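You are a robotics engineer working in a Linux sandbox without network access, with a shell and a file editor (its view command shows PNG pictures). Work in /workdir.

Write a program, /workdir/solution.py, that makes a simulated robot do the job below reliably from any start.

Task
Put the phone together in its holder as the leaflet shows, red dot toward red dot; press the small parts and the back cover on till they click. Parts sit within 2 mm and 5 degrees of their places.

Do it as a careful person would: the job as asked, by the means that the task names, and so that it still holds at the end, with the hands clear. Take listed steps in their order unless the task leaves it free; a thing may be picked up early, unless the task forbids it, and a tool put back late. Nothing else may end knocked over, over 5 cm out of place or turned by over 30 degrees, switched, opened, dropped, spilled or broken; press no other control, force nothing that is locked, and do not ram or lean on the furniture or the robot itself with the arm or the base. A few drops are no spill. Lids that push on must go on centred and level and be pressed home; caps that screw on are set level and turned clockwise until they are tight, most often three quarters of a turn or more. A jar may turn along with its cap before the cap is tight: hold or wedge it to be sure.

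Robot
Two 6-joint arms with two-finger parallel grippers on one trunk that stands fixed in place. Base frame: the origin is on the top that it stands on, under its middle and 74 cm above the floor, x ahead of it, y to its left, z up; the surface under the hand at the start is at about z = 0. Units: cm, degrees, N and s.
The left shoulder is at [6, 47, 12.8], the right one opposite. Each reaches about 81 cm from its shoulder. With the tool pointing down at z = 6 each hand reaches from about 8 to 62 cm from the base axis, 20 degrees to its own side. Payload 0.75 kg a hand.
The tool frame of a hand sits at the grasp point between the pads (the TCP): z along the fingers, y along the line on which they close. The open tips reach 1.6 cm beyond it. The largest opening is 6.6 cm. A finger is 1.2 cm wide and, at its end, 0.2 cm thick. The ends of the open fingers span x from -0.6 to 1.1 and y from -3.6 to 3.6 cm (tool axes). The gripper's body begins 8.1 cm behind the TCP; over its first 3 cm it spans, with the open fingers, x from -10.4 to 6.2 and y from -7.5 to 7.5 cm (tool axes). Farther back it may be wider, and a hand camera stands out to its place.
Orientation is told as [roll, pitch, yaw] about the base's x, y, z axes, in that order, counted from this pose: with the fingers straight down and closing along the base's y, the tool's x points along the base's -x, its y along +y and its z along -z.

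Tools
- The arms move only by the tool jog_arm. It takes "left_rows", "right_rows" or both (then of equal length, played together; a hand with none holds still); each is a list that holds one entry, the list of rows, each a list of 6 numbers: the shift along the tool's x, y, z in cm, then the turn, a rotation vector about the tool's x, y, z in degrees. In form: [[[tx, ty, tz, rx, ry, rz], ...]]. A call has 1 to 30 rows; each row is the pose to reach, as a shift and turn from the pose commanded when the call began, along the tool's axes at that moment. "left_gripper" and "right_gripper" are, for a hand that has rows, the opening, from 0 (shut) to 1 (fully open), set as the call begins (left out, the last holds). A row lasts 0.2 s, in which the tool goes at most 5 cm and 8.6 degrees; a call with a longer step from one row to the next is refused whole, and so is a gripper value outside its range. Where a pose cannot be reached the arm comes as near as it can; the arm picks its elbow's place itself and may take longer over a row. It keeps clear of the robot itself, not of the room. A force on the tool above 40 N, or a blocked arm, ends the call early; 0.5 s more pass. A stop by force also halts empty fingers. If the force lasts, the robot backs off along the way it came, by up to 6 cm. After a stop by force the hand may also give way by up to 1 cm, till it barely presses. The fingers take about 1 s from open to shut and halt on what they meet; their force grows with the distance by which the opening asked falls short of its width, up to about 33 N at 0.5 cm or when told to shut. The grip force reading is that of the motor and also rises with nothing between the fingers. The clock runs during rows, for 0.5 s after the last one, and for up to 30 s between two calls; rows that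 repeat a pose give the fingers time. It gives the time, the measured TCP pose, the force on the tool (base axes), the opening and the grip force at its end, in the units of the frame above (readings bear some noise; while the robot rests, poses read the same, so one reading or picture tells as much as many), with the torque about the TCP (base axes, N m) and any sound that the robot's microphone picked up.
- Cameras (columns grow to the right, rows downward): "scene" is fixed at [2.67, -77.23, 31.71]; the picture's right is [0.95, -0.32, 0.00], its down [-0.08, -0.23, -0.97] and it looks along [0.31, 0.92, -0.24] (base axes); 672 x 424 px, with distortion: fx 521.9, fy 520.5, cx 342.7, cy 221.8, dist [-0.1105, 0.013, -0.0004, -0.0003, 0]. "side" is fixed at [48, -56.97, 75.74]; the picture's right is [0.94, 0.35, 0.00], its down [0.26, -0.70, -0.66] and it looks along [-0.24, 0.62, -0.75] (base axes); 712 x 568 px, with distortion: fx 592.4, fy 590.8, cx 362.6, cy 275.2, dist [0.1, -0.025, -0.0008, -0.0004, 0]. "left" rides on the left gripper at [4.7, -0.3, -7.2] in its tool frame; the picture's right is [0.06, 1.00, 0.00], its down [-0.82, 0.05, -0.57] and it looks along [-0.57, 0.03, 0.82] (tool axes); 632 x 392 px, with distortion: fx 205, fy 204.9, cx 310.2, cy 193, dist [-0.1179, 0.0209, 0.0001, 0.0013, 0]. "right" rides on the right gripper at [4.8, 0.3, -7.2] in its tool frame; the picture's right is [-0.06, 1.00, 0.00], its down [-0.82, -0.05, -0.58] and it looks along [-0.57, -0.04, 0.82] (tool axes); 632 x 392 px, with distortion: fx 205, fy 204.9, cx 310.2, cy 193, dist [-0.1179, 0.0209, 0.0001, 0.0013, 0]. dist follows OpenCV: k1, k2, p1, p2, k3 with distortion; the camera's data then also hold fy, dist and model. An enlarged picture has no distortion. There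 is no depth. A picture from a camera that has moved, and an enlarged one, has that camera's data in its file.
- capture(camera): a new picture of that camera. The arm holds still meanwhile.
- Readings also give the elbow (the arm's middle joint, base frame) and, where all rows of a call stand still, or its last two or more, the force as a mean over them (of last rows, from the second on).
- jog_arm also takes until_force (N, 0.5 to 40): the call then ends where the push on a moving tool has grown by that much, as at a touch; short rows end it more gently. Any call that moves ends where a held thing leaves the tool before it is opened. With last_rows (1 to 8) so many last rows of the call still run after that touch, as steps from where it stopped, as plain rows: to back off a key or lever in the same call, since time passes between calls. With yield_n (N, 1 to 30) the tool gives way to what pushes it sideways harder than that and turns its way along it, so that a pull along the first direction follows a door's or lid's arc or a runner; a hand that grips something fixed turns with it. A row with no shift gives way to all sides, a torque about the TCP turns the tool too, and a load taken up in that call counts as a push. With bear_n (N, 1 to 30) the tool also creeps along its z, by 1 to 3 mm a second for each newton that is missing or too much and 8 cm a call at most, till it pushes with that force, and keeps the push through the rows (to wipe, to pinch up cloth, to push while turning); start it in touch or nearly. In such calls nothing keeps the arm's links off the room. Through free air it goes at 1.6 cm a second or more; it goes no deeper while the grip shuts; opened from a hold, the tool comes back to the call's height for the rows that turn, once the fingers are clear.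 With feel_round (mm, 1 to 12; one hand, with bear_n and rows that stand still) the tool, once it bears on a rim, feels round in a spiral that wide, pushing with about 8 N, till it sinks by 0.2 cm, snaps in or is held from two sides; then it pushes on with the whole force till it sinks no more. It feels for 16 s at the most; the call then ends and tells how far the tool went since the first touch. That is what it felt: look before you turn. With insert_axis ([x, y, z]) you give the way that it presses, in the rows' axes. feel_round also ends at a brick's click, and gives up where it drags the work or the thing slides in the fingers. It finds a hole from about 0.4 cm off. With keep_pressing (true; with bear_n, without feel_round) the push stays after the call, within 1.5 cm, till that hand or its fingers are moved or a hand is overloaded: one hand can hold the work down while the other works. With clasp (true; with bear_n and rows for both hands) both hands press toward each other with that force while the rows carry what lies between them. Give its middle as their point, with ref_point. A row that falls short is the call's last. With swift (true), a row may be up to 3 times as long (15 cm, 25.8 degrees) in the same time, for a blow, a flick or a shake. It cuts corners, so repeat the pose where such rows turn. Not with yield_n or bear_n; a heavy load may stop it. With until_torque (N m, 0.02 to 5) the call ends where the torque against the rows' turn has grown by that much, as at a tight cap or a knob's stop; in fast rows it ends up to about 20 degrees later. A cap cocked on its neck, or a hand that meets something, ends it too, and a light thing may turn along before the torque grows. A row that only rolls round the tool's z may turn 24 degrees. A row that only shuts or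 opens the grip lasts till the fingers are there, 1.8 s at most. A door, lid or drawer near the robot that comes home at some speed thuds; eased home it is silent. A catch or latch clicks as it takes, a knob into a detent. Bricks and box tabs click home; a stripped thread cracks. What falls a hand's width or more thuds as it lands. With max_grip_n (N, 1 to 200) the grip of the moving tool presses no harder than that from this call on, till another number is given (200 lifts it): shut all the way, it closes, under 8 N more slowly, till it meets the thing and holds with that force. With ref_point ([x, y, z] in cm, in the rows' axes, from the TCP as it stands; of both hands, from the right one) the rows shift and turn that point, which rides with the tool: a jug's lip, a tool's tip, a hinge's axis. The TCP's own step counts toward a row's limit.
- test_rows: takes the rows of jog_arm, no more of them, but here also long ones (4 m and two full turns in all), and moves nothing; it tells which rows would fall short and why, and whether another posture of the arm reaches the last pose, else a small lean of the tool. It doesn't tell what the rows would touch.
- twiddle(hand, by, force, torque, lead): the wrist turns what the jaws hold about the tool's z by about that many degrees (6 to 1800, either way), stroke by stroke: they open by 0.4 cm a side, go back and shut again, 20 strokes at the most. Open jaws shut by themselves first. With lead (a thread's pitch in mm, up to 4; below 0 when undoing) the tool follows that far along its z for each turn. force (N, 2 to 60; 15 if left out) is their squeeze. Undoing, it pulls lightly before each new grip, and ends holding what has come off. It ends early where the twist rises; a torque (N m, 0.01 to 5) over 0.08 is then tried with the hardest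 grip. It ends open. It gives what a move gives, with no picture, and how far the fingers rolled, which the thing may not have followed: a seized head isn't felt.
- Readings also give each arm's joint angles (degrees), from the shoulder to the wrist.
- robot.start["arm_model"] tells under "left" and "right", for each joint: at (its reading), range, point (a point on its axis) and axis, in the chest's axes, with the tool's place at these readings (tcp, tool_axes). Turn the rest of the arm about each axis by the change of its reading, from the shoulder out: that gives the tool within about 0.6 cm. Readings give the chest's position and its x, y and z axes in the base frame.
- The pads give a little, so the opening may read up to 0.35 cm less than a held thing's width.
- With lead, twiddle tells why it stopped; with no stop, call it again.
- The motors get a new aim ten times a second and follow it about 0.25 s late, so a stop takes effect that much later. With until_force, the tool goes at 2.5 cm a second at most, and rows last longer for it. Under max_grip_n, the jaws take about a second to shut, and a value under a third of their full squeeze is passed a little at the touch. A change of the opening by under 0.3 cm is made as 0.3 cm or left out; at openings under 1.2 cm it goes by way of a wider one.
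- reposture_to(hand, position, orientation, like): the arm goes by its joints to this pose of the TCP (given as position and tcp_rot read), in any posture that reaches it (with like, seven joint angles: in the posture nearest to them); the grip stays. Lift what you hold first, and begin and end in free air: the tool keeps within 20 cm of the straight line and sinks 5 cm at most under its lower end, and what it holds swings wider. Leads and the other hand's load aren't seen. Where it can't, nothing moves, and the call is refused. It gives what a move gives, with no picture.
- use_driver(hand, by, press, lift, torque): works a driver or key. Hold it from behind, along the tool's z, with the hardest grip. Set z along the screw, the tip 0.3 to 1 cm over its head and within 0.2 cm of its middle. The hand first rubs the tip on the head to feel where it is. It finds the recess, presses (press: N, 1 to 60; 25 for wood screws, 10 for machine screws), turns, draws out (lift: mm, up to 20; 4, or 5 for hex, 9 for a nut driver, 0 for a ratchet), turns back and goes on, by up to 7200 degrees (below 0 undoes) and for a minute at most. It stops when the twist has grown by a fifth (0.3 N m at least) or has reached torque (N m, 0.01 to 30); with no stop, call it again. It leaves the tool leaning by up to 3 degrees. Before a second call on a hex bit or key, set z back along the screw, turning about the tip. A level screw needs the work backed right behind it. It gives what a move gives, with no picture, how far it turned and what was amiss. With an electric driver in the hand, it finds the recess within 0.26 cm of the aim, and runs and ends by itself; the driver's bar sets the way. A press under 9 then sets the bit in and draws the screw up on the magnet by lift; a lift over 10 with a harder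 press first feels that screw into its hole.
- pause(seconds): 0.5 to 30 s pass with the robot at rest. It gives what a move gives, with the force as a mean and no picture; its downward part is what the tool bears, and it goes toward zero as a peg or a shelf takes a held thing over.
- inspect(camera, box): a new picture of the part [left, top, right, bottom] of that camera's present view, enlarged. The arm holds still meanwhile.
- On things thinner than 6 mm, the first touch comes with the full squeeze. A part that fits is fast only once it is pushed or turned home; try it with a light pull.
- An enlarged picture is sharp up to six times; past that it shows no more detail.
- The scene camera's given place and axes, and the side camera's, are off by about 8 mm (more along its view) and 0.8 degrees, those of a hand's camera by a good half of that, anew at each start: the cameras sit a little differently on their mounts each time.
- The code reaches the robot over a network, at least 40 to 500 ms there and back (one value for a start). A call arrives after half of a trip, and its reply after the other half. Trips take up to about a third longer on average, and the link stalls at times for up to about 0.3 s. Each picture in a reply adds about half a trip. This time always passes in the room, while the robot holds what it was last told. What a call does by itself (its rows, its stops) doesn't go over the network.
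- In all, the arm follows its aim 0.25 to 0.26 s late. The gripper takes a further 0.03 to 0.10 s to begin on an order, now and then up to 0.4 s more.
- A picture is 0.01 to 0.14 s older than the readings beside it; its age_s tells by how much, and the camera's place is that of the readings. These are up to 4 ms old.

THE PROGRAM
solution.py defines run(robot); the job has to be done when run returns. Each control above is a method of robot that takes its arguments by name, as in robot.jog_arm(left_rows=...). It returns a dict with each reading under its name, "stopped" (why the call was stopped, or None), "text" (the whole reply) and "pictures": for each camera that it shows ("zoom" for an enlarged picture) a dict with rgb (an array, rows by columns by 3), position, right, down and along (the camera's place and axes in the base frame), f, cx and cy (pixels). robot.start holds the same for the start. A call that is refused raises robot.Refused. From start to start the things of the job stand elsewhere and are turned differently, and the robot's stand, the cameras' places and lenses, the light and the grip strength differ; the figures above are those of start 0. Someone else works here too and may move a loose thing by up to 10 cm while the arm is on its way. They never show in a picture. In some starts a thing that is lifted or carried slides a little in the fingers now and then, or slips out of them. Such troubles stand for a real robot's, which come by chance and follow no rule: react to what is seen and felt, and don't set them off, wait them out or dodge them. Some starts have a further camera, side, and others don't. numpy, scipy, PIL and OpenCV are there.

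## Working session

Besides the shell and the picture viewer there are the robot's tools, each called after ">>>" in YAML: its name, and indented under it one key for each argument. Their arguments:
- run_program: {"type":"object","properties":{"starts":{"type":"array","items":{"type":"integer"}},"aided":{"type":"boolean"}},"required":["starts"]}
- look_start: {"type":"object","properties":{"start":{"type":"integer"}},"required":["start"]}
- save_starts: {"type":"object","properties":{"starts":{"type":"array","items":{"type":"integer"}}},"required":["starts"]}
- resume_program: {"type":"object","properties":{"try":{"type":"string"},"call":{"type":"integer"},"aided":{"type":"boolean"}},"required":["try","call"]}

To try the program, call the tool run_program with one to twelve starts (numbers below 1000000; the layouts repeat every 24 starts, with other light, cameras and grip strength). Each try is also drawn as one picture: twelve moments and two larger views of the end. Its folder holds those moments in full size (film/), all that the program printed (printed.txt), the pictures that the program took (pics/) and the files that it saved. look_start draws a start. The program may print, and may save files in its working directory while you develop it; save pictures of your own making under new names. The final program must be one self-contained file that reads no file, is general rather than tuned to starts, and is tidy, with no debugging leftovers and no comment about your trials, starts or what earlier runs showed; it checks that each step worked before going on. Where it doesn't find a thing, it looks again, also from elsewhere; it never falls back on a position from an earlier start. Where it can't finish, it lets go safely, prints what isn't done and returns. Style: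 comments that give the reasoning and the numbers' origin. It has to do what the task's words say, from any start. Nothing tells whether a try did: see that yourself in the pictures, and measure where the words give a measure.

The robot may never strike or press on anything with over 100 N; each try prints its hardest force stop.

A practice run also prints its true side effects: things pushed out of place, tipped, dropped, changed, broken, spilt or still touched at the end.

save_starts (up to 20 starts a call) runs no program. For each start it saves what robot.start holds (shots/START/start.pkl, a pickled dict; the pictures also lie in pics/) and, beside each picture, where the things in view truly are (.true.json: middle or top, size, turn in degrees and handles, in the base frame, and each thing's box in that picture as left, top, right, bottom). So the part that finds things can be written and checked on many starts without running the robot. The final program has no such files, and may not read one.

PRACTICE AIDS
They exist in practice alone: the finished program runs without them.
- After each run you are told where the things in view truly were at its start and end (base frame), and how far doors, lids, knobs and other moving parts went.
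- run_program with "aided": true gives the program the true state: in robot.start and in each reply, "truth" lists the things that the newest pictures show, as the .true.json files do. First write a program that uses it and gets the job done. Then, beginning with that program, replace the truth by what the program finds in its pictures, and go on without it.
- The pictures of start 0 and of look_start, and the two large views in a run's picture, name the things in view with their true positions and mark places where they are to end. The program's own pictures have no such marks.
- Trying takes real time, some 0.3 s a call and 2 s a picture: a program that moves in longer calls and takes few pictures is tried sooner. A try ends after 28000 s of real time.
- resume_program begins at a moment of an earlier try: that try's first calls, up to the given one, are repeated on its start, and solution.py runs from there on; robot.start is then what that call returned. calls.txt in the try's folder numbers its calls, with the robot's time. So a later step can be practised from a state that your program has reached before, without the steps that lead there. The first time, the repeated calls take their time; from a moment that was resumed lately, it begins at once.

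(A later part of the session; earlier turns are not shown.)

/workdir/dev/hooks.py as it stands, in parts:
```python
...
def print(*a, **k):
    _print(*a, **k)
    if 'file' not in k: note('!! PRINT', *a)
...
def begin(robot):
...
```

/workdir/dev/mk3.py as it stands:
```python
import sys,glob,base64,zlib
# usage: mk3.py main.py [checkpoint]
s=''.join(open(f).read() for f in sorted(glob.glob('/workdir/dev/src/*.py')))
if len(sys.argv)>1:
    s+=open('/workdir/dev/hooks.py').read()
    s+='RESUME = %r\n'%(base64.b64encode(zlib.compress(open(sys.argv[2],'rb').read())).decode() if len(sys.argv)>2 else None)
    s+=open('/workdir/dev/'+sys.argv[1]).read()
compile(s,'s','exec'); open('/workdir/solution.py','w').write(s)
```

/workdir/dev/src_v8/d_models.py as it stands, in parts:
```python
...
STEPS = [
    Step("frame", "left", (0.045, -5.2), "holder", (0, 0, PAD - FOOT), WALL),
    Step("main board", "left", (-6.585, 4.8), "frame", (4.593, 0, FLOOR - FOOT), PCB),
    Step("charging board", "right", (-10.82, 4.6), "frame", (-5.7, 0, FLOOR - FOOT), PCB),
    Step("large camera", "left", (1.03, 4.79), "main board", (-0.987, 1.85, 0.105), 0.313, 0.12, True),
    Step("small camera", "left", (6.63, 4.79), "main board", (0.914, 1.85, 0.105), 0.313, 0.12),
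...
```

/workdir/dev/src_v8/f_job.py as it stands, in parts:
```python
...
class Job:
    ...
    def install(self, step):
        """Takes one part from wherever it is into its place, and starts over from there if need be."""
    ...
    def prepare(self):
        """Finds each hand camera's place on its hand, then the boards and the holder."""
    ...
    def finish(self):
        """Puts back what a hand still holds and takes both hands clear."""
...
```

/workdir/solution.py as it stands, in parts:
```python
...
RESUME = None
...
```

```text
CYCLE main board 6 ok [-0.   -0.    0.01 -0.01 -0.24  0.1 ] [ 0.   -0.    0.01 -0.02 -0.23  0.11]
CYCLE large camera 6 ok [-0.    0.    0.01  0.13 -0.05 -0.05] [ 0.   -0.    0.02  0.24 -0.11 -0.1 ]
CYCLE small camera 15 ok [ 0.01 -0.   -0.   -0.06  0.13  0.16] [ 0.01 -0.   -0.   -0.12  0.21  0.31]

start 10: the program ran to its end; ended at 2165 s after 1772 calls; force stops 0; side effects: none; picture: runs/099_start10/film.png
truly, at the start (base frame, cm): phone frame middle [20.4, 29.7, 1.8], turned -72.0 degrees; main board middle [27.8, 39.1, 1.5], turned -72.0 degrees; charging board middle [22.3, -11.3, 1.6], turned -91.0 degrees; phone battery middle [11.7, -30.5, 1.6], turned -91.0 degrees; large camera middle [30.2, 31.9, 1.6], turned -72.0 degrees; small camera middle [32.0, 26.5, 1.6], turned -72.0 degrees; loudspeaker middle [19.8, -16.6, 1.6], turned -91.0 degrees; vibration motor middle [24.6, -16.7, 1.6], turned -91.0 degrees; board shield middle [24.3, -27.3, 1.4], turned -91.0 degrees; connector strip middle [19.5, -27.2, 1.3], turned -91.0 degrees; back cover middle [12.0, -16.7, 1.5], turned -91.0 degrees; leaflet middle [44.4, -5.1, 13.3], turned -92.0 degrees; blue parts board middle [17.4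, -22.0, 0.7], turned -91.0 degrees; blue parts board middle [25.3, 31.3, 0.7], turned -72.0 degrees
truly, at the end (base frame, cm): phone frame middle [19.9, 29.3, 1.8], turned -71.0 degrees; main board middle [27.4, 38.8, 1.5], turned -71.0 degrees; charging board middle [22.2, -11.2, 1.6], turned -91.0 degrees; phone battery middle [11.6, -30.4, 1.6], turned -91.0 degrees; large camera middle [29.8, 31.6, 1.6], turned -69.0 degrees; small camera middle [31.6, 26.2, 1.6], turned -72.0 degrees; loudspeaker middle [19.7, -16.5, 1.6], turned -92.0 degrees; vibration motor middle [24.8, -15.8, 1.3], turned -91.0 degrees; board shield middle [24.0, -26.9, 1.4], turned -91.0 degrees; connector strip middle [17.9, -26.8, 0.7], turned -95.0 degrees; back cover middle [11.9, -16.6, 1.5], turned -91.0 degrees; blue parts board middle [24.7, 31.0, 0.7], turned -72.0 degrees; blue parts board middle [17.4, -21.9, 0.7], turned -91.0 degrees; leaflet middle [44.4, -5.1, 13.3], turned -92.0 degrees
LE frame 15 ok [-0.   -0.   -0.   -0.01 -0.16 -0.02] [-0.01 -0.   -0.   -0.05 -0.15 -0.01]
CYCLE main board 15 ok [-0.   -0.    0.    0.26 -0.12  0.09] [-0.01 -0.    0.    0.33 -0.13  0.11]
CYCLE large camera 15 ok [ 0.    0.   -0.   -0.01 -0.06  0.02] [ 0.    0.   -0.    0.01 -0.09  0.02]
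CYCLE small camera 6 ok [ 0.01  0.    0.   -0.03 -0.05  0.09] [ 0.    0.    0.   -0.04  0.05  0.16]
DROP vibration motor 6 pick call 894 hand [ 25.29 -16.81   2.16] open 2.02 the vibration motor is not where it was
LANDED vibration motor [('vibration motor', [24.8, -15.8, 1.3], -91.0, 71, [0.5, 2.1])] pics 215 216 217
DROP loudspeaker 15 down call 939 hand [ 20.43 -16.89   2.02] open 1.44 the right hand lost sight of the right
LANDED loudspeaker [('loudspeaker', [19.7, -16.5, 1.6], -92.0, 0, [1.4, 1.8])] pics 228 229 230
CYCLE main board 15 ok [-0.01 -0.    0.01 -0.11 -0.09 -0.07] [-0.01 -0.    0.01 -0.16 -0.05 -0.08]
CYCLE large camera 6 ok [-0.01  0.    0.01  0.15  0.39 -0.09] [-0.01 -0.    0.02  0.29  0.7  -0.12]
CYCLE small camera 6 ok [ 0.01  0.    0.    0.01 -0.14 -0.04] [ 0.    0.    0.    0.02 -0.15 -0.08]
CYCLE frame 6 ok [-0.   -0.    0.   -0.02 -0.53  0.01] [-0.01 -0.    0.   -0.08 -0.52  0.01]
CYCLE main board 15 ok [-0.01 -0.    0.01  0.01 -0.14 -0.02] [-0.01 -0.    0.01 -0.02 -0.13 -0.02]
CYCLE large camera 15 ok [-0.    0.01 -0.   -0.12 -0.01  0.02] [-0.    0.01 -0.   -0.24 -0.03  0.06]
CYCLE small camera 15 ok [ 0.   -0.   -0.   -0.04  0.25  0.12] [ 0.    0.   -0.   -0.07  0.36  0.2 ]
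CYCLE main board 6 ok [-0.01 -0.    0.01 -0.09 -0.09 -0.05] [-0.01 -0.    0.01 -0.14 -0.07 -0.08]
CYCLE large camera 6 ok [-0.01  0.    0.01  0.12  0.31  0.02] [-0.01 -0.    0.02  0.21  0.55  0.09]
CYCLE small camera 6 ok [ 0.    0.   -0.    0.01  0.25 -0.02] [ 0.    0.01 -0.    0.01  0.38 -0.07]
CYCLE frame 15 ok [ 0.   -0.   -0.   -0.02 -0.42 -0.  ] [-0.    0.   -0.   -0.05 -0.41  0.  ]
CYCLE main board 6 ok [-0.01 -0.    0.01  0.25 -0.06  0.06] [-0.01 -0.    0.01  0.33 -0.04  0.08]
CYCLE large camera 15 ok [ 0.    0.01 -0.   -0.07 -0.43  0.12] [ 0.    0.01 -0.01 -0.14 -0.71  0.16]
CYCLE small camera 6 ok [ 0.01  0.   -0.    0.02  0.62 -0.12] [ 0.    0.   -0.    0.05  0.99 -0.24]
CYCLE main board 6 ok [-0.01 -0.    0.01 -0.16 -0.19 -0.09] [-0.01 -0.    0.01 -0.25 -0.18 -0.11]
CYCLE large camera 6 ok [-0.01  0.    0.01  0.09  0.63 -0.18] [-0.01 -0.    0.02  0.24  1.31 -0.44]
CYCLE small camera 6 ok [ 0.01 -0.    0.   -0.05 -0.26  0.14] [ 0.01 -0.    0.   -0.1  -0.48  0.28]

start 11: the program ran to its end; ended at 955 s after 683 calls; force stops 0; side effects: none; picture: runs/099_start11/film.png
truly, at the start (base frame, cm): phone frame middle [27.3, 24.3, 1.8], turned -81.0 degrees; main board middle [36.1, 32.5, 1.5], turned -81.0 degrees; charging board middle [34.2, -18.4, 1.6], turned -76.0 degrees; phone battery middle [28.9, -39.6, 1.6], turned -76.0 degrees; large camera middle [37.3, 25.0, 1.6], turned -81.0 degrees; small camera middle [38.2, 19.4, 1.6], turned -81.0 degrees; loudspeaker middle [33.2, -24.2, 1.6], turned -76.0 degrees; vibration motor middle [37.8, -23.0, 1.6], turned -76.0 degrees; board shield middle [40.3, -33.3, 1.4], turned -76.0 degrees; connector strip middle [35.7, -34.5, 1.3], turned -76.0 degrees; back cover middle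 [25.6, -26.2, 1.5], turned -76.0 degrees; leaflet middle [58.2, 0.8, 13.3], turned -95.0 degrees; blue parts board middle [32.3, -29.9, 0.7], turned -76.0 degrees; blue parts board middle [32.5, 25.2, 0.7], turned -81.0 degrees
truly, at the end (base frame, cm): phone frame middle [37.6, 23.9, 2.0], turned 13.0 degrees; main board middle [36.1, 32.5, 1.5], turned -81.0 degrees; charging board middle [33.9, -18.1, 1.6], turned -75.0 degrees; phone battery middle [28.9, -39.4, 1.6], turned -76.0 degrees; large camera middle [37.2, 25.2, 1.6], turned -78.0 degrees; small camera middle [38.2, 19.5, 1.6], turned -81.0 degrees; loudspeaker middle [32.7, -24.0, 1.6], turned -79.0 degrees; vibration motor middle [37.9, -22.7, 1.6], turned -76.0 degrees; board shield middle [40.0, -32.9, 1.4], turned -76.0 degrees; connector strip middle [35.5, -34.1, 1.3], turned -76.0 degrees; back cover middle [25.5, -26.1, 1.5], turned -75.0 degrees; blue parts board middle [32.2, -29.7, 0.7], turned -76.0 degrees; blue parts board middle [32.5, 25.2, 0.7], turned -81.0 degrees
OP battery 15 pick call 131 hand [ 33.19 -23.47   6.41] open 6.6 the right arm cannot reach [28. 26.  2.]
LANDED battery [('phone battery', [28.8, -39.7, 1.6], -76.0, 0, [1.4, 1.8])] pics 32 33 34
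DROP connector strip 15 pick call 140 hand [ 33.1  -23.62  14.88] open 6.6 the right arm cannot reach [28. 26.  2.]
LANDED connector strip [('connector strip', [35.5, -34.5, 1.3], -76.0, 0, [1.2, 1.5])] pics 35 36 37
DROP back cover 15 pick call 148 hand [ 33.15 -23.61  14.97] open 6.6 the right arm cannot reach [28. 25.  3.]
LANDED back cover [('back cover', [25.5, -26.3, 1.5], -76.0, 0, [1.3, 1.6])] pics 38 39 40
CYCLE frame 6 ok [-0.    0.   -0.    0.01 -0.74  0.03] [-0.01  0.   -0.    0.02 -0.71  0.02]
DROP main board 15 pick call 265 hand [22.17 37.86 29.81] open 6.38 the left board was not found
  further the left arm was stopped: stopped in row 9 (left hand): the arm was blocked (upper arm on something outside); the commanded pose is now the measured one
DROP large camera 6 pick call 272 hand [39.16 23.93  6.21] open 6.38 the large camera is not in its place on the board
LANDED large camera [('large camera', [37.2, 25.2, 1.6], -78.0, 1, [1.4, 1.8])] pics 56 57 58
DROP small camera 6 pick call 291 hand [39.91 18.61  5.61] open 2.41 the left hand does not see the left
LANDED small camera [('small camera', [38.2, 19.5, 1.6], -81.0, 0, [1.4, 1.8])] pics 62 63 64
CYCLE vibration motor 6 ok [-0.01 -0.    0.   -0.01 -0.28  0.1 ] [-0.01 -0.01  0.01 -0.02 -0.43  0.19]
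DROP loudspeaker 15 pick call 363 hand [ 33.16 -24.35   2.26] open 2.6 the loudspeaker is not where it was
LANDED loudspeaker [('loudspeaker', [32.9, -24.0, 1.6], -81.0, 0, [1.4, 1.8])] pics 81 82 83
CYCLE vibration motor 15 ok [-0.   -0.    0.    0.01 -0.03  0.03] [-0.   -0.    0.    0.01 -0.07  0.1 ]
DROP frame 6 pick call 442 hand [29.77 23.79  5.57] open 6.6 the frame is not in its place on the board
LANDED frame [('phone frame', [37.6, 23.9, 2.0], 13.0, 20, [0.5, 3.5])] pics 98 99 100
CYCLE vibration motor 15 SLID [-0.01 -0.02  0.05 -5.34 -0.93  0.26] [-0.01 -0.03  0.05 -5.38 -0.97  0.26]
CYCLE vibration motor 15 ok [ 0.01  0.    0.   -0.   -0.02 -0.03] [ 0.01  0.    0.   -0.01 -0.05 -0.07]
CYCLE vibration motor 6 SLID [-0.03 -0.07  0.07  1.02 -0.83 -0.2 ] [-0.03 -0.08  0.08  1.01 -0.87 -0.23]
CYCLE vibration motor 6 ok [ 0.01  0.    0.   -0.04 -0.4   0.14] [ 0.01  0.    0.01 -0.09 -0.63  0.23]
CYCLE vibration motor 6 ok [ 0.    0.    0.    0.01 -0.28 -0.04] [ 0.    0.    0.01  0.01 -0.44 -0.08]

start 12: the program ran to its end; ended at 1324 s after 1301 calls; force stops 0; side effects: none; picture: runs/099_start12/film.png
truly, at the start (base frame, cm): phone frame middle [22.5, 29.8, 1.8], turned -83.0 degrees; main board middle [31.7, 37.5, 1.5], turned -83.0 degrees; charging board middle [33.5, -6.2, 1.6], turned -75.0 degrees; phone battery middle [28.6, -27.5, 1.6], turned -75.0 degrees; large camera middle [32.6, 30.0, 1.6], turned -83.0 degrees; small camera middle [33.3, 24.4, 1.6], turned -83.0 degrees; loudspeaker middle [32.6, -12.0, 1.6], turned -75.0 degrees; vibration motor middle [37.2, -10.8, 1.6], turned -75.0 degrees; board shield middle [39.9, -21.1, 1.4], turned -75.0 degrees; connector strip middle [35.3, -22.3, 1.3], turned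 -75.0 degrees; back cover middle [25.1, -14.2, 1.5], turned -75.0 degrees; blue parts board middle [31.8, -17.8, 0.7], turned -75.0 degrees; leaflet middle [60.5, 17.1, 13.3], turned -88.0 degrees; blue parts board middle [27.7, 30.4, 0.7], turned -83.0 degrees
truly, at the end (base frame, cm): phone frame middle [25.9, 17.0, 2.5], turned -92.0 degrees; main board middle [32.3, 37.1, 1.5], turned -84.0 degrees; charging board middle [32.8, -6.3, 1.6], turned -74.0 degrees; phone battery middle [28.2, -27.6, 1.6], turned -74.0 degrees; large camera middle [33.1, 29.7, 1.6], turned -84.0 degrees; small camera middle [34.6, 23.6, 1.2], turned -84.0 degrees; loudspeaker middle [33.8, -11.6, 0.7], turned -76.0 degrees; vibration motor middle [36.4, -9.9, 1.3], turned -81.0 degrees; board shield middle [39.1, -20.8, 1.4], turned -75.0 degrees; connector strip middle [33.4, -22.4, 0.7], turned -76.0 degrees; back cover middle [24.5, -14.4, 1.5], turned -75.0 degrees; blue parts board middle [28.2, 30.0, 0.7], turned -84.0 degrees; blue parts board middle [31.3, -17.9, 0.7], turned -74.0 degrees; leaflet middle [60.5, 17.1, 13.3], turned -88.0 degrees
arge camera 6 ok [-0.    0.01  0.   -0.02  0.11 -0.02] [-0.    0.01  0.   -0.02  0.21 -0.03]
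CYCLE small camera 15 ok [ 0.    0.    0.    0.02 -0.16 -0.11] [ 0.    0.    0.01  0.05 -0.28 -0.23]
CYCLE vibration motor 15 ok [ 0.01  0.01 -0.    0.03  0.07  0.14] [ 0.01  0.01 -0.    0.08  0.17  0.26]
CYCLE loudspeaker 6 SLID [ 0.09  0.02 -0.11  1.54  5.46  1.39] [ 0.09  0.01 -0.12  1.57  5.53  1.62]
CYCLE main board 6 SLID [-0.01 -0.01 -0.46  0.13 -3.66 -0.14] [-0.01 -0.   -0.46  0.09 -3.76 -0.19]
CYCLE large camera 15 ok [-0.    0.01  0.    0.03 -0.12  0.06] [-0.    0.01 -0.    0.07 -0.17  0.07]
CYCLE small camera 6 ok [ 0.    0.    0.    0.03  0.09 -0.14] [ 0.    0.    0.    0.05  0.1  -0.24]
DROP vibration motor 6 pick call 862 hand [36.73 -8.89  2.23] open 1.99 the vibration motor is not where it was
LANDED vibration motor [('vibration motor', [36.4, -9.9, 1.3], -81.0, 63, [0.5, 2.1])] pics 200 201 202
DROP loudspeaker 6 pick call 886 hand [ 32.15 -11.19   2.15] open 2.56 the right hand lost sight of the right
LANDED loudspeaker [('loudspeaker', [33.8, -11.6, 0.7], -76.0, 180, [0.5, 0.9])] pics 206 207 208
CYCLE main board 6 ok [-0.01  0.    0.   -0.15 -0.03 -0.02] [-0.02  0.    0.01 -0.25 -0.11 -0.07]
CYCLE large camera 6 SLID [-0.04  0.01  0.01  1.64  6.01 -0.63] [-0.04  0.01  0.01  1.68  6.32 -0.7 ]
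CYCLE small camera 15 ok [ 0.    0.   -0.    0.05  0.3  -0.24] [-0.    0.   -0.    0.09  0.54 -0.48]
CYCLE main board 15 SLID [-0.01  0.    0.01 -0.33 -0.12 -0.06] [-0.01  0.01 -0.22 -0.13 -4.46 -0.1 ]
CYCLE large camera 6 ok [-0.    0.01  0.   -0.03 -0.    0.03] [-0.    0.01  0.   -0.05 -0.02  0.07]
DROP small camera 6 pick call 1125 hand [32.78 24.55  5.95] open 2.29 the small camera is not in its place on the board
LANDED small camera [('small camera', [34.6, 23.7, 1.2], -84.0, 90, [0.5, 1.8])] pics 267 268 269
CYCLE main board 15 ok [-0.01 -0.    0.01 -0.    0.15 -0.01] [-0.02 -0.    0.01 -0.04  0.1  -0.03]
CYCLE large camera 6 ok [-0.    0.01  0.01  0.05  0.03  0.05] [-0.    0.    0.01  0.11  0.05  0.11]
DROP main board 6 pick call 1246 hand [32.29 37.64  3.14] open 4.28 the left arm was stopped: stopped in row 7 (left hand): the held thing left the tool; the 
LANDED main board [('main board', [32.2, 37.2, 1.5], -84.0, 0, [1.4, 1.7])] pics 297 298 299
DROP large camera 15 down call 1290 hand [32.93 30.05  2.1 ] open 1.53 the left hand lost sight of the left
LANDED large camera [('large camera', [33.1, 29.7, 1.6], -84.0, 0, [1.4, 1.8])] pics 310 311 312

start 13: the program ran to its end; ended at 1423 s after 1418 calls; force stops 0; side effects: sp cover is still touched; picture: runs/099_start13/film.png
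truly, at the start (base frame, cm): phone frame middle [17.3, 24.8, 1.8], turned -107.0 degrees; main board middle [28.8, 28.2, 1.5], turned -107.0 degrees; charging board middle [32.5, -17.7, 1.6], turned -85.0 degrees; phone battery middle [24.2, -38.0, 1.6], turned -85.0 degrees; large camera middle [26.6, 21.0, 1.6], turned -107.0 degrees; small camera middle [25.0, 15.6, 1.6], turned -107.0 degrees; loudspeaker middle [30.7, -23.3, 1.6], turned -85.0 degrees; vibration motor middle [35.4, -22.9, 1.6], turned -85.0 degrees; board shield middle [36.4, -33.4, 1.4], turned -85.0 degrees; connector strip middle [31.7, -33.9, 1.3], turned -85.0 degrees; back cover middle [22.9, -24.3, 1.5], turned -85.0 degrees; leaflet middle [56.2, 9.7, 13.3], turned -90.0 degrees; blue parts board middle [29.0, -28.9, 0.7], turned -85.0 degrees; blue parts board middle [22.3, 23.3, 0.7], turned -107.0 degrees
truly, at the end (base frame, cm): phone frame middle [16.2, 26.5, 1.8], turned -110.0 degrees; main board middle [27.7, 29.4, 1.5], turned -111.0 degrees; charging board middle [32.3, -17.8, 1.6], turned -84.0 degrees; phone battery middle [24.1, -38.0, 1.6], turned -84.0 degrees; large camera middle [25.1, 22.4, 1.6], turned -111.0 degrees; small camera middle [23.1, 17.1, 1.6], turned -109.0 degrees; loudspeaker middle [30.6, -23.3, 1.6], turned -85.0 degrees; vibration motor middle [35.3, -22.9, 1.6], turned -84.0 degrees; board shield middle [36.3, -33.4, 1.4], turned -84.0 degrees; connector strip middle [31.5, -33.9, 1.3], turned -84.0 degrees; back cover middle [27.2, -43.2, 21.8], turned 179.0 degrees; blue parts board middle [28.8, -28.9, 0.7], turned -84.0 degrees; blue parts board middle [21.1, 24.7, 0.7], turned -110.0 degrees
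k call 359 hand [ 31.36 -23.71   5.84] open 6.36 the loudspeaker is not in its place on the board
LANDED loudspeaker [('loudspeaker', [30.6, -23.3, 1.6], -85.0, 0, [1.4, 1.8])] pics 94 95 96
CYCLE main board 6 ok [-0.   -0.   -0.   -0.06  0.17 -0.01] [-0.01 -0.    0.   -0.07  0.04 -0.01]
CYCLE large camera 15 ok [-0.    0.    0.01  0.06  0.02  0.02] [-0.    0.    0.01  0.11  0.05  0.02]
CYCLE small camera 15 ok [ 0.    0.    0.   -0.01 -0.08  0.04] [ 0.    0.    0.   -0.02 -0.06  0.06]
DROP back cover 15 pick call 493 hand [ 27.32 -40.74  22.46] open 6.36 the right arm cannot reach [17. 25.  3.]
LANDED back cover [('back cover', [26.9, -42.3, 14.8], -93.0, 43, [9.8, 19.8])] pics 130 131 132
CYCLE main board 6 ok [-0.01 -0.   -0.    0.11  0.3   0.04] [-0.01 -0.    0.    0.16  0.17  0.07]
CYCLE large camera 6 ok [-0.01  0.    0.01  0.05  0.2   0.06] [-0.01  0.    0.01  0.09  0.33  0.14]
CYCLE small camera 6 ok [ 0.   -0.   -0.01 -0.01  0.91  0.06] [ 0.   -0.   -0.01 -0.02  1.48  0.08]
CYCLE main board 6 SLID [-0.03 -0.   -0.06  0.04 -1.47 -0.2 ] [-0.01 -0.   -0.1   0.12 -2.33 -0.1 ]
CYCLE large camera 15 ok [-0.01  0.    0.01  0.09  0.38 -0.12] [-0.01  0.    0.02  0.17  0.68 -0.18]
CYCLE small camera 6 ok [ 0.    0.   -0.   -0.02  0.45  0.07] [ 0.    0.   -0.   -0.04  0.84  0.12]
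CYCLE main board 6 ok [-0.01 -0.    0.    0.23  0.34  0.04] [-0.02 -0.   -0.05  0.29 -0.73 -0.01]
CYCLE large camera 15 ok [-0.    0.01  0.   -0.01 -0.08  0.07] [ 0.01 -0.04 -0.03 -0.18 -0.19  0.08]
CYCLE small camera 15 SLID [ 0.    0.   -0.   -0.02  0.6   0.11] [-0.01 -0.   -0.2  -0.28  1.7   0.11]
CYCLE main board 15 ok [-0.01 -0.   -0.    0.32  0.32  0.08] [-0.01 -0.    0.    0.45  0.14  0.15]
CYCLE large camera 15 ok [ 0.    0.    0.    0.03 -0.13  0.11] [-0.    0.    0.01  0.04 -0.17  0.13]
CYCLE small camera 6 ok [ 0.01  0.   -0.    0.02  0.5  -0.1 ] [ 0.    0.   -0.    0.04  0.74 -0.17]
CYCLE main board 15 ok [-0.01 -0.    0.    0.21  0.34  0.03] [-0.01 -0.    0.01  0.29  0.25  0.08]
CYCLE large camera 6 ok [-0.    0.01 -0.   -0.08 -0.2  -0.  ] [-0.    0.01 -0.   -0.14 -0.36 -0.05]
CYCLE small camera 6 ok [ 0.01  0.    0.   -0.02 -0.16  0.11] [ 0.01 -0.    0.   -0.04 -0.18  0.21]
CYCLE main board 6 SLID [-0.03 -0.   -0.06 -0.03 -1.26 -0.14] [-0.01 -0.   -0.1   0.05 -2.1  -0.02]
CYCLE large camera 6 ok [-0.    0.    0.01  0.15  0.07 -0.08] [ 0.01 -0.05 -0.01  0.15  0.04 -0.05]
CYCLE small camera 6 ok [ 0.01  0.01 -0.    0.05  0.26 -0.27] [ 0.01  0.01 -0.    0.1   0.51 -0.53]
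```

```bash
cd /workdir/runs; for s in 0 2 3 4 6 7 8 9 10 11 12 13; do echo "== $s: $(grep -c CYCLE 099_start$s/printed.txt) cycles"; grep -E "SLID|left the tool" 099_start$s/printed.txt | cut -c1-170; done; cat 099_start*/printed.txt | grep CYCLE | sed -E 's/ (6|15) .*//' | sort | uniq -c; grep -h -A1 "left the tool" 099_start*/printed.txt | grep LANDED
```

```text
== 0: 32 cycles
CYCLE loudspeaker 6 SLID [ 0.    0.    0.   -0.03 -0.1   0.03] [-0.01  0.   -0.4  -0.09 -0.89 -0.13]
CYCLE main board 6 SLID [ 0.01 -0.01 -0.21  0.32 -2.49  0.14] [ 0.02 -0.01 -0.22  0.31 -2.47  0.11]
CYCLE small camera 15 SLID [ 0.01  0.01 -0.01  3.19 -1.01 -0.55] [ 0.03  0.04 -0.02  8.89 -2.04 -1.35]
== 2: 35 cycles
CYCLE small camera 15 SLID [-0.02  0.   -0.23  0.19  0.88 -0.1 ] [-0.02  0.   -0.23  0.2   0.93 -0.14]
CYCLE loudspeaker 6 SLID [-0.   -0.   -0.2  -0.6  -0.09 -0.25] [-0.   -0.   -0.43 -0.67 -1.1  -0.4 ]
DROP frame 6 out call 672 hand [26.41 28.76  6.02] open 5.32 the left arm was stopped: stopped in row 4 (left hand): the held thing left the tool; the 
CYCLE main board 15 SLID [-0.02  0.01  0.03  0.72  0.34  0.38] [-0.03  0.01 -0.16  1.32 -2.12  0.56]
CYCLE main board 15 SLID [-0.01 -0.    0.    0.03  0.12  0.05] [-0.01 -0.01 -0.24  0.03 -2.27  0.12]
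CYCLE main board 15 SLID [-0.01  0.    0.02  0.43  0.42  0.15] [-0.01 -0.   -0.24  0.41 -3.03  0.18]
== 3: 8 cycles
CYCLE loudspeaker 6 SLID [-0.    0.01 -0.2   0.72 -0.08  0.21] [-0.01  0.01 -0.2   0.73  0.04  0.24]
CYCLE vibration motor 15 SLID [-0.02 -0.02  0.07 -4.91 -1.23  0.59] [-0.03 -0.02  0.07 -4.94 -1.27  0.7 ]
== 4: 27 cycles
CYCLE small camera 15 SLID [-0.    0.01 -0.23 -0.06  0.3  -0.04] [-0.01  0.   -0.23 -0.06  0.28 -0.1 ]
CYCLE main board 6 SLID [-0.01  0.   -0.5   0.44 -2.3  -0.16] [-0.01 -0.   -0.5   0.41 -2.34 -0.19]
DROP frame 6 out call 1106 hand [24.87  8.6   6.48] open 4.29 the left arm was stopped: stopped in row 7 (left hand): the held thing left the tool; the 
CYCLE main board 15 SLID [-0.01  0.01 -0.32  0.41 -3.   -0.09] [-0.01  0.01 -0.32  0.35 -3.08 -0.14]
CYCLE main board 15 SLID [-0.01 -0.    0.01  0.15  0.08  0.01] [-0.01 -0.   -0.19  0.12 -2.84 -0.06]
== 6: 19 cycles
== 7: 16 cycles
CYCLE vibration motor 6 SLID [-0.05  0.01  0.08 -0.09 -3.21 -0.04] [-0.06  0.01  0.08 -0.09 -3.28 -0.07]
CYCLE loudspeaker 6 SLID [-0.02  0.    0.02  0.01 -2.31  0.01] [-0.03  0.    0.03  0.04 -3.44 -0.06]
== 8: 19 cycles
CYCLE vibration motor 6 SLID [-0.01 -0.05 -0.15 -7.02  0.66  0.92] [-0.01 -0.05 -0.15 -7.08  0.77  1.02]
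DROP frame 6 back call 746 hand [22.48 17.28  5.92] open 4.36 the left arm was stopped: stopped in row 7 (left hand): the held thing left the tool; the 
CYCLE small camera 6 SLID [ 0.01 -0.05 -0.01 -6.03 -0.96  0.64] [ 0.01 -0.05 -0.01 -6.08 -1.01  0.78]
CYCLE main board 15 SLID [-0.02 -0.   -0.38  0.21 -1.94  0.03] [-0.02 -0.   -0.38  0.27 -2.06  0.02]
== 9: 32 cycles
CYCLE small camera 6 SLID [ 0.   -0.05  0.   -6.67 -0.22  0.47] [ 0.   -0.05  0.   -6.71 -0.15  0.56]
== 10: 34 cycles
CYCLE vibration motor 15 SLID [ 0.05 -0.   -0.09  0.29  6.98  0.05] [ 0.05 -0.   -0.09  0.29  7.15  0.06]
== 11: 10 cycles
CYCLE vibration motor 15 SLID [-0.01 -0.02  0.05 -5.34 -0.93  0.26] [-0.01 -0.03  0.05 -5.38 -0.97  0.26]
CYCLE vibration motor 6 SLID [-0.03 -0.07  0.07  1.02 -0.83 -0.2 ] [-0.03 -0.08  0.08  1.01 -0.87 -0.23]
== 12: 22 cycles
DROP frame 15 out call 184 hand [28.83  9.82  5.95] open 2.71 the left arm was stopped: stopped in row 8 (left hand): the held thing left the tool; the 
CYCLE loudspeaker 6 SLID [ 0.09  0.02 -0.11  1.54  5.46  1.39] [ 0.09  0.01 -0.12  1.57  5.53  1.62]
CYCLE main board 6 SLID [-0.01 -0.01 -0.46  0.13 -3.66 -0.14] [-0.01 -0.   -0.46  0.09 -3.76 -0.19]
CYCLE large camera 6 SLID [-0.04  0.01  0.01  1.64  6.01 -0.63] [-0.04  0.01  0.01  1.68  6.32 -0.7 ]
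CYCLE main board 15 SLID [-0.01  0.    0.01 -0.33 -0.12 -0.06] [-0.01  0.01 -0.22 -0.13 -4.46 -0.1 ]
DROP main board 6 pick call 1246 hand [32.29 37.64  3.14] open 4.28 the left arm was stopped: stopped in row 7 (left hand): the held thing left the tool; the 
== 13: 27 cycles
CYCLE back cover 6 SLID [ 0.02 -0.02 -0.64 -1.2  -0.18  0.13] [ 0.06 -0.02 -0.66 -1.07 -0.27  0.21]
CYCLE main board 6 SLID [-0.03 -0.   -0.06  0.04 -1.47 -0.2 ] [-0.01 -0.   -0.1   0.12 -2.33 -0.1 ]
CYCLE small camera 15 SLID [ 0.    0.   -0.   -0.02  0.6   0.11] [-0.01 -0.   -0.2  -0.28  1.7   0.11]
CYCLE main board 6 SLID [-0.03 -0.   -0.06 -0.03 -1.26 -0.14] [-0.01 -0.   -0.1   0.05 -2.1  -0.02]
      1 CYCLE back cover
     23 CYCLE frame
     61 CYCLE large camera
     29 CYCLE loudspeaker
     70 CYCLE main board
     60 CYCLE small camera
     37 CYCLE vibration motor
LANDED frame [('phone frame', [26.0, 17.5, 2.5], -89.0, 13, [0.4, 4.5])] pics 48 49 50
LANDED main board [('main board', [32.2, 37.2, 1.5], -84.0, 0, [1.4, 1.7])] pics 297 298 299
LANDED frame [('phone frame', [25.8, 28.8, 1.8], -115.0, 0, [1.4, 2.3])] pics 176 177 178
LANDED frame [('phone frame', [22.9, 14.7, 1.6], -78.0, 3, [0.8, 2.4])] pics 241 242 243
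LANDED frame [('phone frame', [22.1, 9.3, 2.3], -99.0, 11, [0.5, 4.1])] pics 172 173 174
```

```bash
cd /workdir/dev; grep -h -E "SLID|DROP|slid|left the" ../runs/08[0-9]_start*/printed.txt | cut -c1-200 | head -40; cat > r2.py <<'EOF'
def run(robot):
    global OVERLAP
    job=begin(robot)
    if RESUME is None: job.prepare()
    OVERLAP=1.55
    try:
        job.install(STEPS[0])
    except Trouble as t: print('GAVE UP',t)
    job.finish()
EOF
python3 mk3.py r2.py
```

```text
(no output)
```

>>> run_program:
  starts: [2,3]

```text
start 2: the program ran to its end; ended at 221 s after 149 calls; force stops 0; side effects: none; picture: runs/100_start2/film.png
truly, at the start (base frame, cm): phone frame middle [26.2, 28.5, 1.8], turned -114.0 degrees; main board middle [38.0, 30.5, 1.5], turned -114.0 degrees; charging board middle [33.2, -15.9, 1.6], turned -115.0 degrees; phone battery middle [15.8, -29.3, 1.6], turned -115.0 degrees; large camera middle [35.0, 23.6, 1.6], turned -114.0 degrees; small camera middle [32.7, 18.4, 1.6], turned -114.0 degrees; loudspeaker middle [28.8, -19.8, 1.6], turned -115.0 degrees; vibration motor middle [33.1, -21.9, 1.6], turned -115.0 degrees; board shield middle [28.7, -31.5, 1.4], turned -115.0 degrees; connector strip middle [24.3, -29.5, 1.3], turned -115.0 degrees; back cover middle [21.6, -16.8, 1.5], turned -115.0 degrees; blue parts board middle [24.5, -23.8, 0.7], turned -115.0 degrees; leaflet middle [58.3, 12.4, 13.3], turned -95.0 degrees; blue parts board middle [31.0, 26.4, 0.7], turned -114.0 degrees
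truly, at the end (base frame, cm): phone frame middle [28.9, 3.5, 2.4], turned -90.0 degrees; main board middle [38.0, 30.5, 1.5], turned -114.0 degrees; charging board middle [33.2, -15.9, 1.6], turned -115.0 degrees; phone battery middle [15.8, -29.3, 1.6], turned -115.0 degrees; large camera middle [35.0, 23.6, 1.6], turned -114.0 degrees; small camera middle [32.7, 18.5, 1.6], turned -114.0 degrees; loudspeaker middle [28.8, -19.8, 1.6], turned -115.0 degrees; vibration motor middle [33.1, -21.9, 1.6], turned -115.0 degrees; board shield middle [28.7, -31.5, 1.4], turned -115.0 degrees; connector strip middle [24.3, -29.5, 1.3], turned -115.0 degrees; back cover middle [21.6, -16.8, 1.5], turned -115.0 degrees; blue parts board middle [31.0, 26.4, 0.7], turned -114.0 degrees; blue parts board middle [24.5, -23.8, 0.7], turned -115.0 degrees; leaflet middle [58.3, 12.4, 13.3], turned -95.0 degrees

start 3: the program ran to its end; ended at 182 s after 126 calls; force stops 0; side effects: none; picture: runs/100_start3/film.png
truly, at the start (base frame, cm): phone frame middle [28.8, 25.7, 1.8], turned -73.0 degrees; main board middle [36.4, 34.9, 1.5], turned -73.0 degrees; charging board middle [41.7, -21.5, 1.6], turned -99.0 degrees; phone battery middle [28.8, -39.2, 1.6], turned -99.0 degrees; large camera middle [38.6, 27.7, 1.6], turned -73.0 degrees; small camera middle [40.3, 22.3, 1.6], turned -73.0 degrees; loudspeaker middle [38.6, -26.5, 1.6], turned -99.0 degrees; vibration motor middle [43.3, -27.2, 1.6], turned -99.0 degrees; board shield middle [41.7, -37.7, 1.4], turned -99.0 degrees; connector strip middle [37.0, -37.0, 1.3], turned -99.0 degrees; back cover middle [30.8, -25.5, 1.5], turned -99.0 degrees; leaflet middle [59.8, -0.5,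 13.3], turned -91.0 degrees; blue parts board middle [35.6, -31.5, 0.7], turned -99.0 degrees; blue parts board middle [33.7, 27.2, 0.7], turned -73.0 degrees
truly, at the end (base frame, cm): phone frame middle [28.9, -1.5, 2.4], turned -90.0 degrees; main board middle [36.4, 34.9, 1.5], turned -73.0 degrees; charging board middle [41.7, -21.5, 1.6], turned -99.0 degrees; phone battery middle [28.8, -39.2, 1.6], turned -99.0 degrees; large camera middle [38.6, 27.7, 1.6], turned -73.0 degrees; small camera middle [40.2, 22.3, 1.6], turned -73.0 degrees; loudspeaker middle [38.6, -26.5, 1.6], turned -99.0 degrees; vibration motor middle [43.3, -27.2, 1.6], turned -99.0 degrees; board shield middle [41.7, -37.7, 1.4], turned -99.0 degrees; connector strip middle [37.0, -37.0, 1.3], turned -99.0 degrees; back cover middle [30.8, -25.5, 1.5], turned -99.0 degrees; blue parts board middle [35.6, -31.5, 0.7], turned -99.0 degrees; blue parts board middle [33.7, 27.2, 0.7], turned -73.0 degrees
```

```bash
cd /workdir/runs; for s in 2 3; do grep -E "in hand|PRINT|REPLY|OFFS|False" 100_start$s/log.txt | cut -c1-200; echo; done; ls 082_start0; head -c 1500 082_start0/printed.txt; grep -l "left the tool" */log.txt | tr '\n' ' '
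```

```text
[13 12s]   locate left left False 0 share 0.28 shift [ 0.   -0.    0.05] turn [ 0.26  0.02 -0.  ]
[16 16s]   locate left holder False 1 share 0.77 shift [-0.    0.    0.09] turn [-0.21 -0.05  0.  ]
[20 22s]   locate right right False 2 share 0.29 shift [-0.    0.    0.11] turn [-0.97 -0.97 -0.  ]
[23 26s]   locate right holder False 3 share 0.75 shift [0.2  0.17 0.22] turn [-1.63 -1.54  1.56]
[65 89s]   measure frame in hand 12 share 0.99 off [ 0.   -0.   -0.   -0.   -0.2   0.01] local [-0.03 -0.04 -0.74]
[70 95s]   measure frame in hand 13 share 0.99 off [-0.01  0.   -0.   -0.04 -0.2   0.  ] local [-0.02 -0.04 -0.74]
[73 98s]   measure frame in hand 14 share 0.99 off [-0.01  0.   -0.01 -0.04 -0.2   0.01] local [-0.02 -0.04 -0.74]
[76 100s]   measure frame in hand 16 share 0.99 off [-0.01 -0.   -0.   -0.04 -0.19 -0.01] local [-0.02 -0.04 -0.74]
[91 114s]   measure frame in hand 18 share 0.98 off [-0.01 -0.   -0.   -0.05 -0.19 -0.01] local [-0.02 -0.04 -0.74]
[102 122s]   measure frame in hand 20 share 0.99 off [-0.01 -0.   -0.   -0.04 -0.2  -0.  ] local [-0.02 -0.04 -0.74]
[113 130s]   measure frame in hand 22 share 0.98 off [-0.01  0.   -0.   -0.04 -0.2   0.  ] local [-0.02 -0.04 -0.74]
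[146 214s]   OFFSETS frame share 0.97 off [-0.03 -0.04 -0.01 -0.05 -0.02 -0.02]

[13 13s]   locate left left False 0 share 0.29 shift [ 0.   -0.    0.29] turn [2.96 0.5  0.  ]
[16 17s]   locate left holder False 1 share 0.77 shift [ 0.   -0.    0.48] turn [ 3.15 -0.17  0.02]
[20 24s]   locate right right False 2 share 0.30 shift [-0.    0.    0.22] turn [-2.7 -1.1 -0. ]
[23 28s]   locate right holder False 3 share 0.68 shift [-0.56 -1.41  0.18] turn [-3.35 -1.96 -0.56]
[65 89s]   measure frame in hand 12 share 0.99 off [ 0.   -0.   -0.    0.01 -0.51 -0.01] local [-0.03 -0.02 -0.69]
[70 95s]   measure frame in hand 13 share 0.99 off [-0.   -0.    0.    0.03 -0.51 -0.01] local [-0.03 -0.02 -0.69]
[73 98s]   measure frame in hand 14 share 0.99 off [-0.   -0.    0.    0.01 -0.5  -0.  ] local [-0.03 -0.02 -0.69]
[84 107s]   measure frame in hand 16 share 0.96 off [-0.   -0.    0.    0.03 -0.5  -0.  ] local [-0.03 -0.02 -0.69]
[93 119s]   measure frame in hand 18 share 0.99 off [-0.   -0.    0.    0.03 -0.5  -0.  ] local [-0.03 -0.02 -0.69]
[123 175s]   OFFSETS frame share 0.96 off [-0.   -0.01 -0.02  0.08 -0.04  0.12]

calls.txt
film
film.png
log.txt
ov
pics
printed.txt
solution.py
052_start0/log.txt 057_start0/log.txt 058_start0/log.txt 059_start0/log.txt 063_start0/log.txt 064_start0/log.txt 078_start0/log.txt 080_start0/log.txt 081_start0/log.txt 082_start2/log.txt 082_start3/log.txt 082_start4/log.txt 098_start0/log.txt 098_start10/log.txt 098_start2/log.txt 098_start3/log.txt 099_start12/log.txt 099_start2/log.txt 099_start4/log.txt 099_start8/log.txt 
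```

```bash
cd /workdir/runs; for r in 052_start0 057_start0 058_start0 059_start0 063_start0 064_start0 078_start0 080_start0 081_start0 082_start2 082_start3 082_start4; do echo "== $r"; grep -B8 "REPLY.*left the tool" $r/log.txt | grep -E "in hand|REPLY" | tail -2 | cut -c1-170; done; tail -25 082_start2/solution.py; for s in 0 1 2 3 4 5; do echo == $s; grep -E "in hand" 082_start$s/log.txt | awk '{print}' | cut -c1-150 | awk -F'off' '{split($2,a,/[][ ]+/); if (a[4]<-0.1 || a[5]^2>9 || a[6]^2>9) print}' | head; done
```

```text
== 052_start0
[545 916s]    REPLY jog_arm stopped in row 4 (right hand): the held thing left the tool; the commanded pose is now the measured one ['stopped in row 4 (right hand): the h
== 057_start0
[944 1565s]   measure connector strip in hand 27 share 0.81 off [-0.01 -0.    0.01  0.03  0.41  0.03] local [-0.28 -0.02 -0.06]
[946 1571s]    REPLY jog_arm stopped in row 15 (right hand): the held thing left the tool; the commanded pose is now the measured one ['stopped in row 15 (right hand): th
== 058_start0
[969 1601s]   measure connector strip in hand 14 share 0.83 off [ 0.    0.   -0.   -0.04  1.61  0.02] local [-0.26 -0.01 -0.05]
[972 1605s]    REPLY reposture_to stopped (right hand): the held thing left the tool; the commanded pose is now the measured one ['stopped (right hand): the held thing le
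== 059_start0
[954 1592s]   measure connector strip in hand 8 share 0.42 off [-0.01  0.01  0.    0.01 -0.11  0.09] local [-0.22 -0.02 -0.09]
[955 1594s]    REPLY jog_arm stopped in row 1 (right hand): the held thing left the tool; the commanded pose is now the measured one ['stopped in row 1 (right hand): the 
== 063_start0
[1155 1848s]   measure back cover in hand 38 share 1.00 off [-0.   -0.    0.   -0.    0.7   0.02] local [-0.37 -0.01  0.01]
[1157 1854s]    REPLY jog_arm stopped in row 9 (right hand): the held thing left the tool; the commanded pose is now the measured one ['stopped in row 9 (right hand): the
== 064_start0
[1117 1814s]   measure back cover in hand 12 share 1.00 off [ 0.   -0.   -0.   -0.03  0.34 -0.  ] local [-0.28 -0.01 -0.12]
[1118 1816s]    REPLY jog_arm stopped in row 4 (right hand): the held thing left the tool; the commanded pose is now the measured one ['stopped in row 4 (right hand): the
== 078_start0
[240 380s] == checkpoint 240 in hand cpu 1
[242 385s]    REPLY jog_arm stopped in row 11 (right hand): the held thing left the tool; the commanded pose is now the measured one ['stopped in row 11 (right hand): the
== 080_start0
[267 434s]   measure connector strip in hand 1 share 1.00 off [ 0.13  0.   -0.04 -1.01 -0.46 -0.05] local [-0.52  0.04 -0.33]
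[280 464s]    REPLY jog_arm stopped in row 9 (right hand): the held thing left the tool; the commanded pose is now the measured one ['stopped in row 9 (right hand): the h
== 081_start0
[844 1411s]   measure battery in hand 0 share 1.00 off [-0.    0.   -0.    0.05  0.   -0.01] local [-0.29 -0.01  0.31]
[852 1443s]    REPLY jog_arm stopped in row 12 (right hand): the held thing left the tool; the commanded pose is now the measured one ['stopped in row 12 (right hand): th
== 082_start2
[128 192s]   measure main board in hand 26 share 0.68 off [-0.    0.   -0.    0.   -0.02  0.01] local [ 0.02 -0.02 -0.19]
[129 195s]    REPLY jog_arm stopped in row 7 (left hand): the held thing left the tool; the commanded pose is now the measured one ['stopped in row 7 (left hand): the hel
== 082_start3
[102 152s]   measure main board in hand 20 share 0.80 off [-0.01 -0.    0.   -0.   -0.01 -0.  ] local [ 0.06 -0.01 -0.12]
[104 157s]    REPLY jog_arm stopped in row 4 (left hand): the held thing left the tool; the commanded pose is now the measured one ['stopped in row 4 (left hand): the hel
== 082_start4
[148 234s]   measure main board in hand 30 share 0.72 off [-0.01 -0.   -0.    0.03  0.04  0.01] local [-0.05 -0.   -0.1 ]
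[150 241s]    REPLY jog_arm stopped in row 11 (left hand): the held thing left the tool; the commanded pose is now the measured one ['stopped in row 11 (left hand): the h
        start = start0 = c['start']; Refused = robot.Refused
        def __getattr__(s, k): return getattr(robot, k)
    Dev.start = c['start']; job = Dev.job = Job(R()); Dev.calls = c['calls']
    job.link.reading = robot.start if 'left_position' in robot.start else None
    if job.link.reading is None: job.link.call('pause', seconds=0.5)
    for s, a in job.arms.items(): a.__dict__.update(c['A'][s])
    if c.get('done') is not None: job.done = c['done']
    for n, (b, h, l, p) in c['T'].items(): job.things[n].put(None if b is None else job.arms[b[1:]] if b[0] == '@' else job.things[b], h, p); job.things[n].local = l
    return job
RESUME = None
def run(robot):
    job=begin(robot); job.prepare(); h=job.holder
    for step,z in ((STEPS[8],-0.6),(STEPS[1],-0.1)):
        b=job.arms[step.board]; part=job.things[step.name]; step.grip=(0,0,z,0); step.seat='holder'; step.place=(0,0,2.3)
        def m(tag):
            old=part.local; part.home=part.local
            s=job.measure([b.picture(part.corners(1.0))],part,[.5,.1,.5,5,8,3],(.8,.5,.3,.2,.1,.06,.03)); note('  M',tag,'%.2f'%s,b.reading('opening'),b.reading('gripper_force'),untwist(inv(old)@part.local))
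        try:
            note('M picked',step.name,job.pick(b,step))
            s0=pose(z=8-b.pose[2,3])@b.pose; b.travel(s0)
            over=pose(28-s0[0,3],b.sign*9-s0[1,3])@s0
            for i in range(12):
                b.travel(over); b.travel(s0); m('trip %d'%i)
            job.park(b)
        except Trouble as e: note('M',e); record(b.picture(),[],[],'drop'); b.command=b.read; part.put(None,pose(500)); job.park(b)
== 0
[114 195s]   measure battery in hand 21 share 1.00 off [-0.01 -0.01 -0.49 -0.84  5.87 -0.11] local [-0.41 -0.01 -0.13]
== 1
== 2
[77 104s]   measure battery in hand 15 share 0.96 off [-0.   -0.   -0.53 -0.09  2.01 -0.03] local [-0.09 -0.01 -0.04]
== 3
== 4
[75 112s]   measure battery in hand 13 share 1.00 off [ 0.01 -0.01 -0.29 -0.62  0.46  0.03] local [-0.05 -0.02 -0.37]
[79 119s]   measure battery in hand 14 share 1.00 off [ 0.01 -0.   -0.27 -0.25  0.64 -0.01] local [-0.06 -0.01 -0.1 ]
[111 179s]   measure battery in hand 22 share 1.00 off [ 0.01 -0.   -0.25  0.11  1.3  -0.04] local [-0.15 -0.01  0.13]
== 5
```

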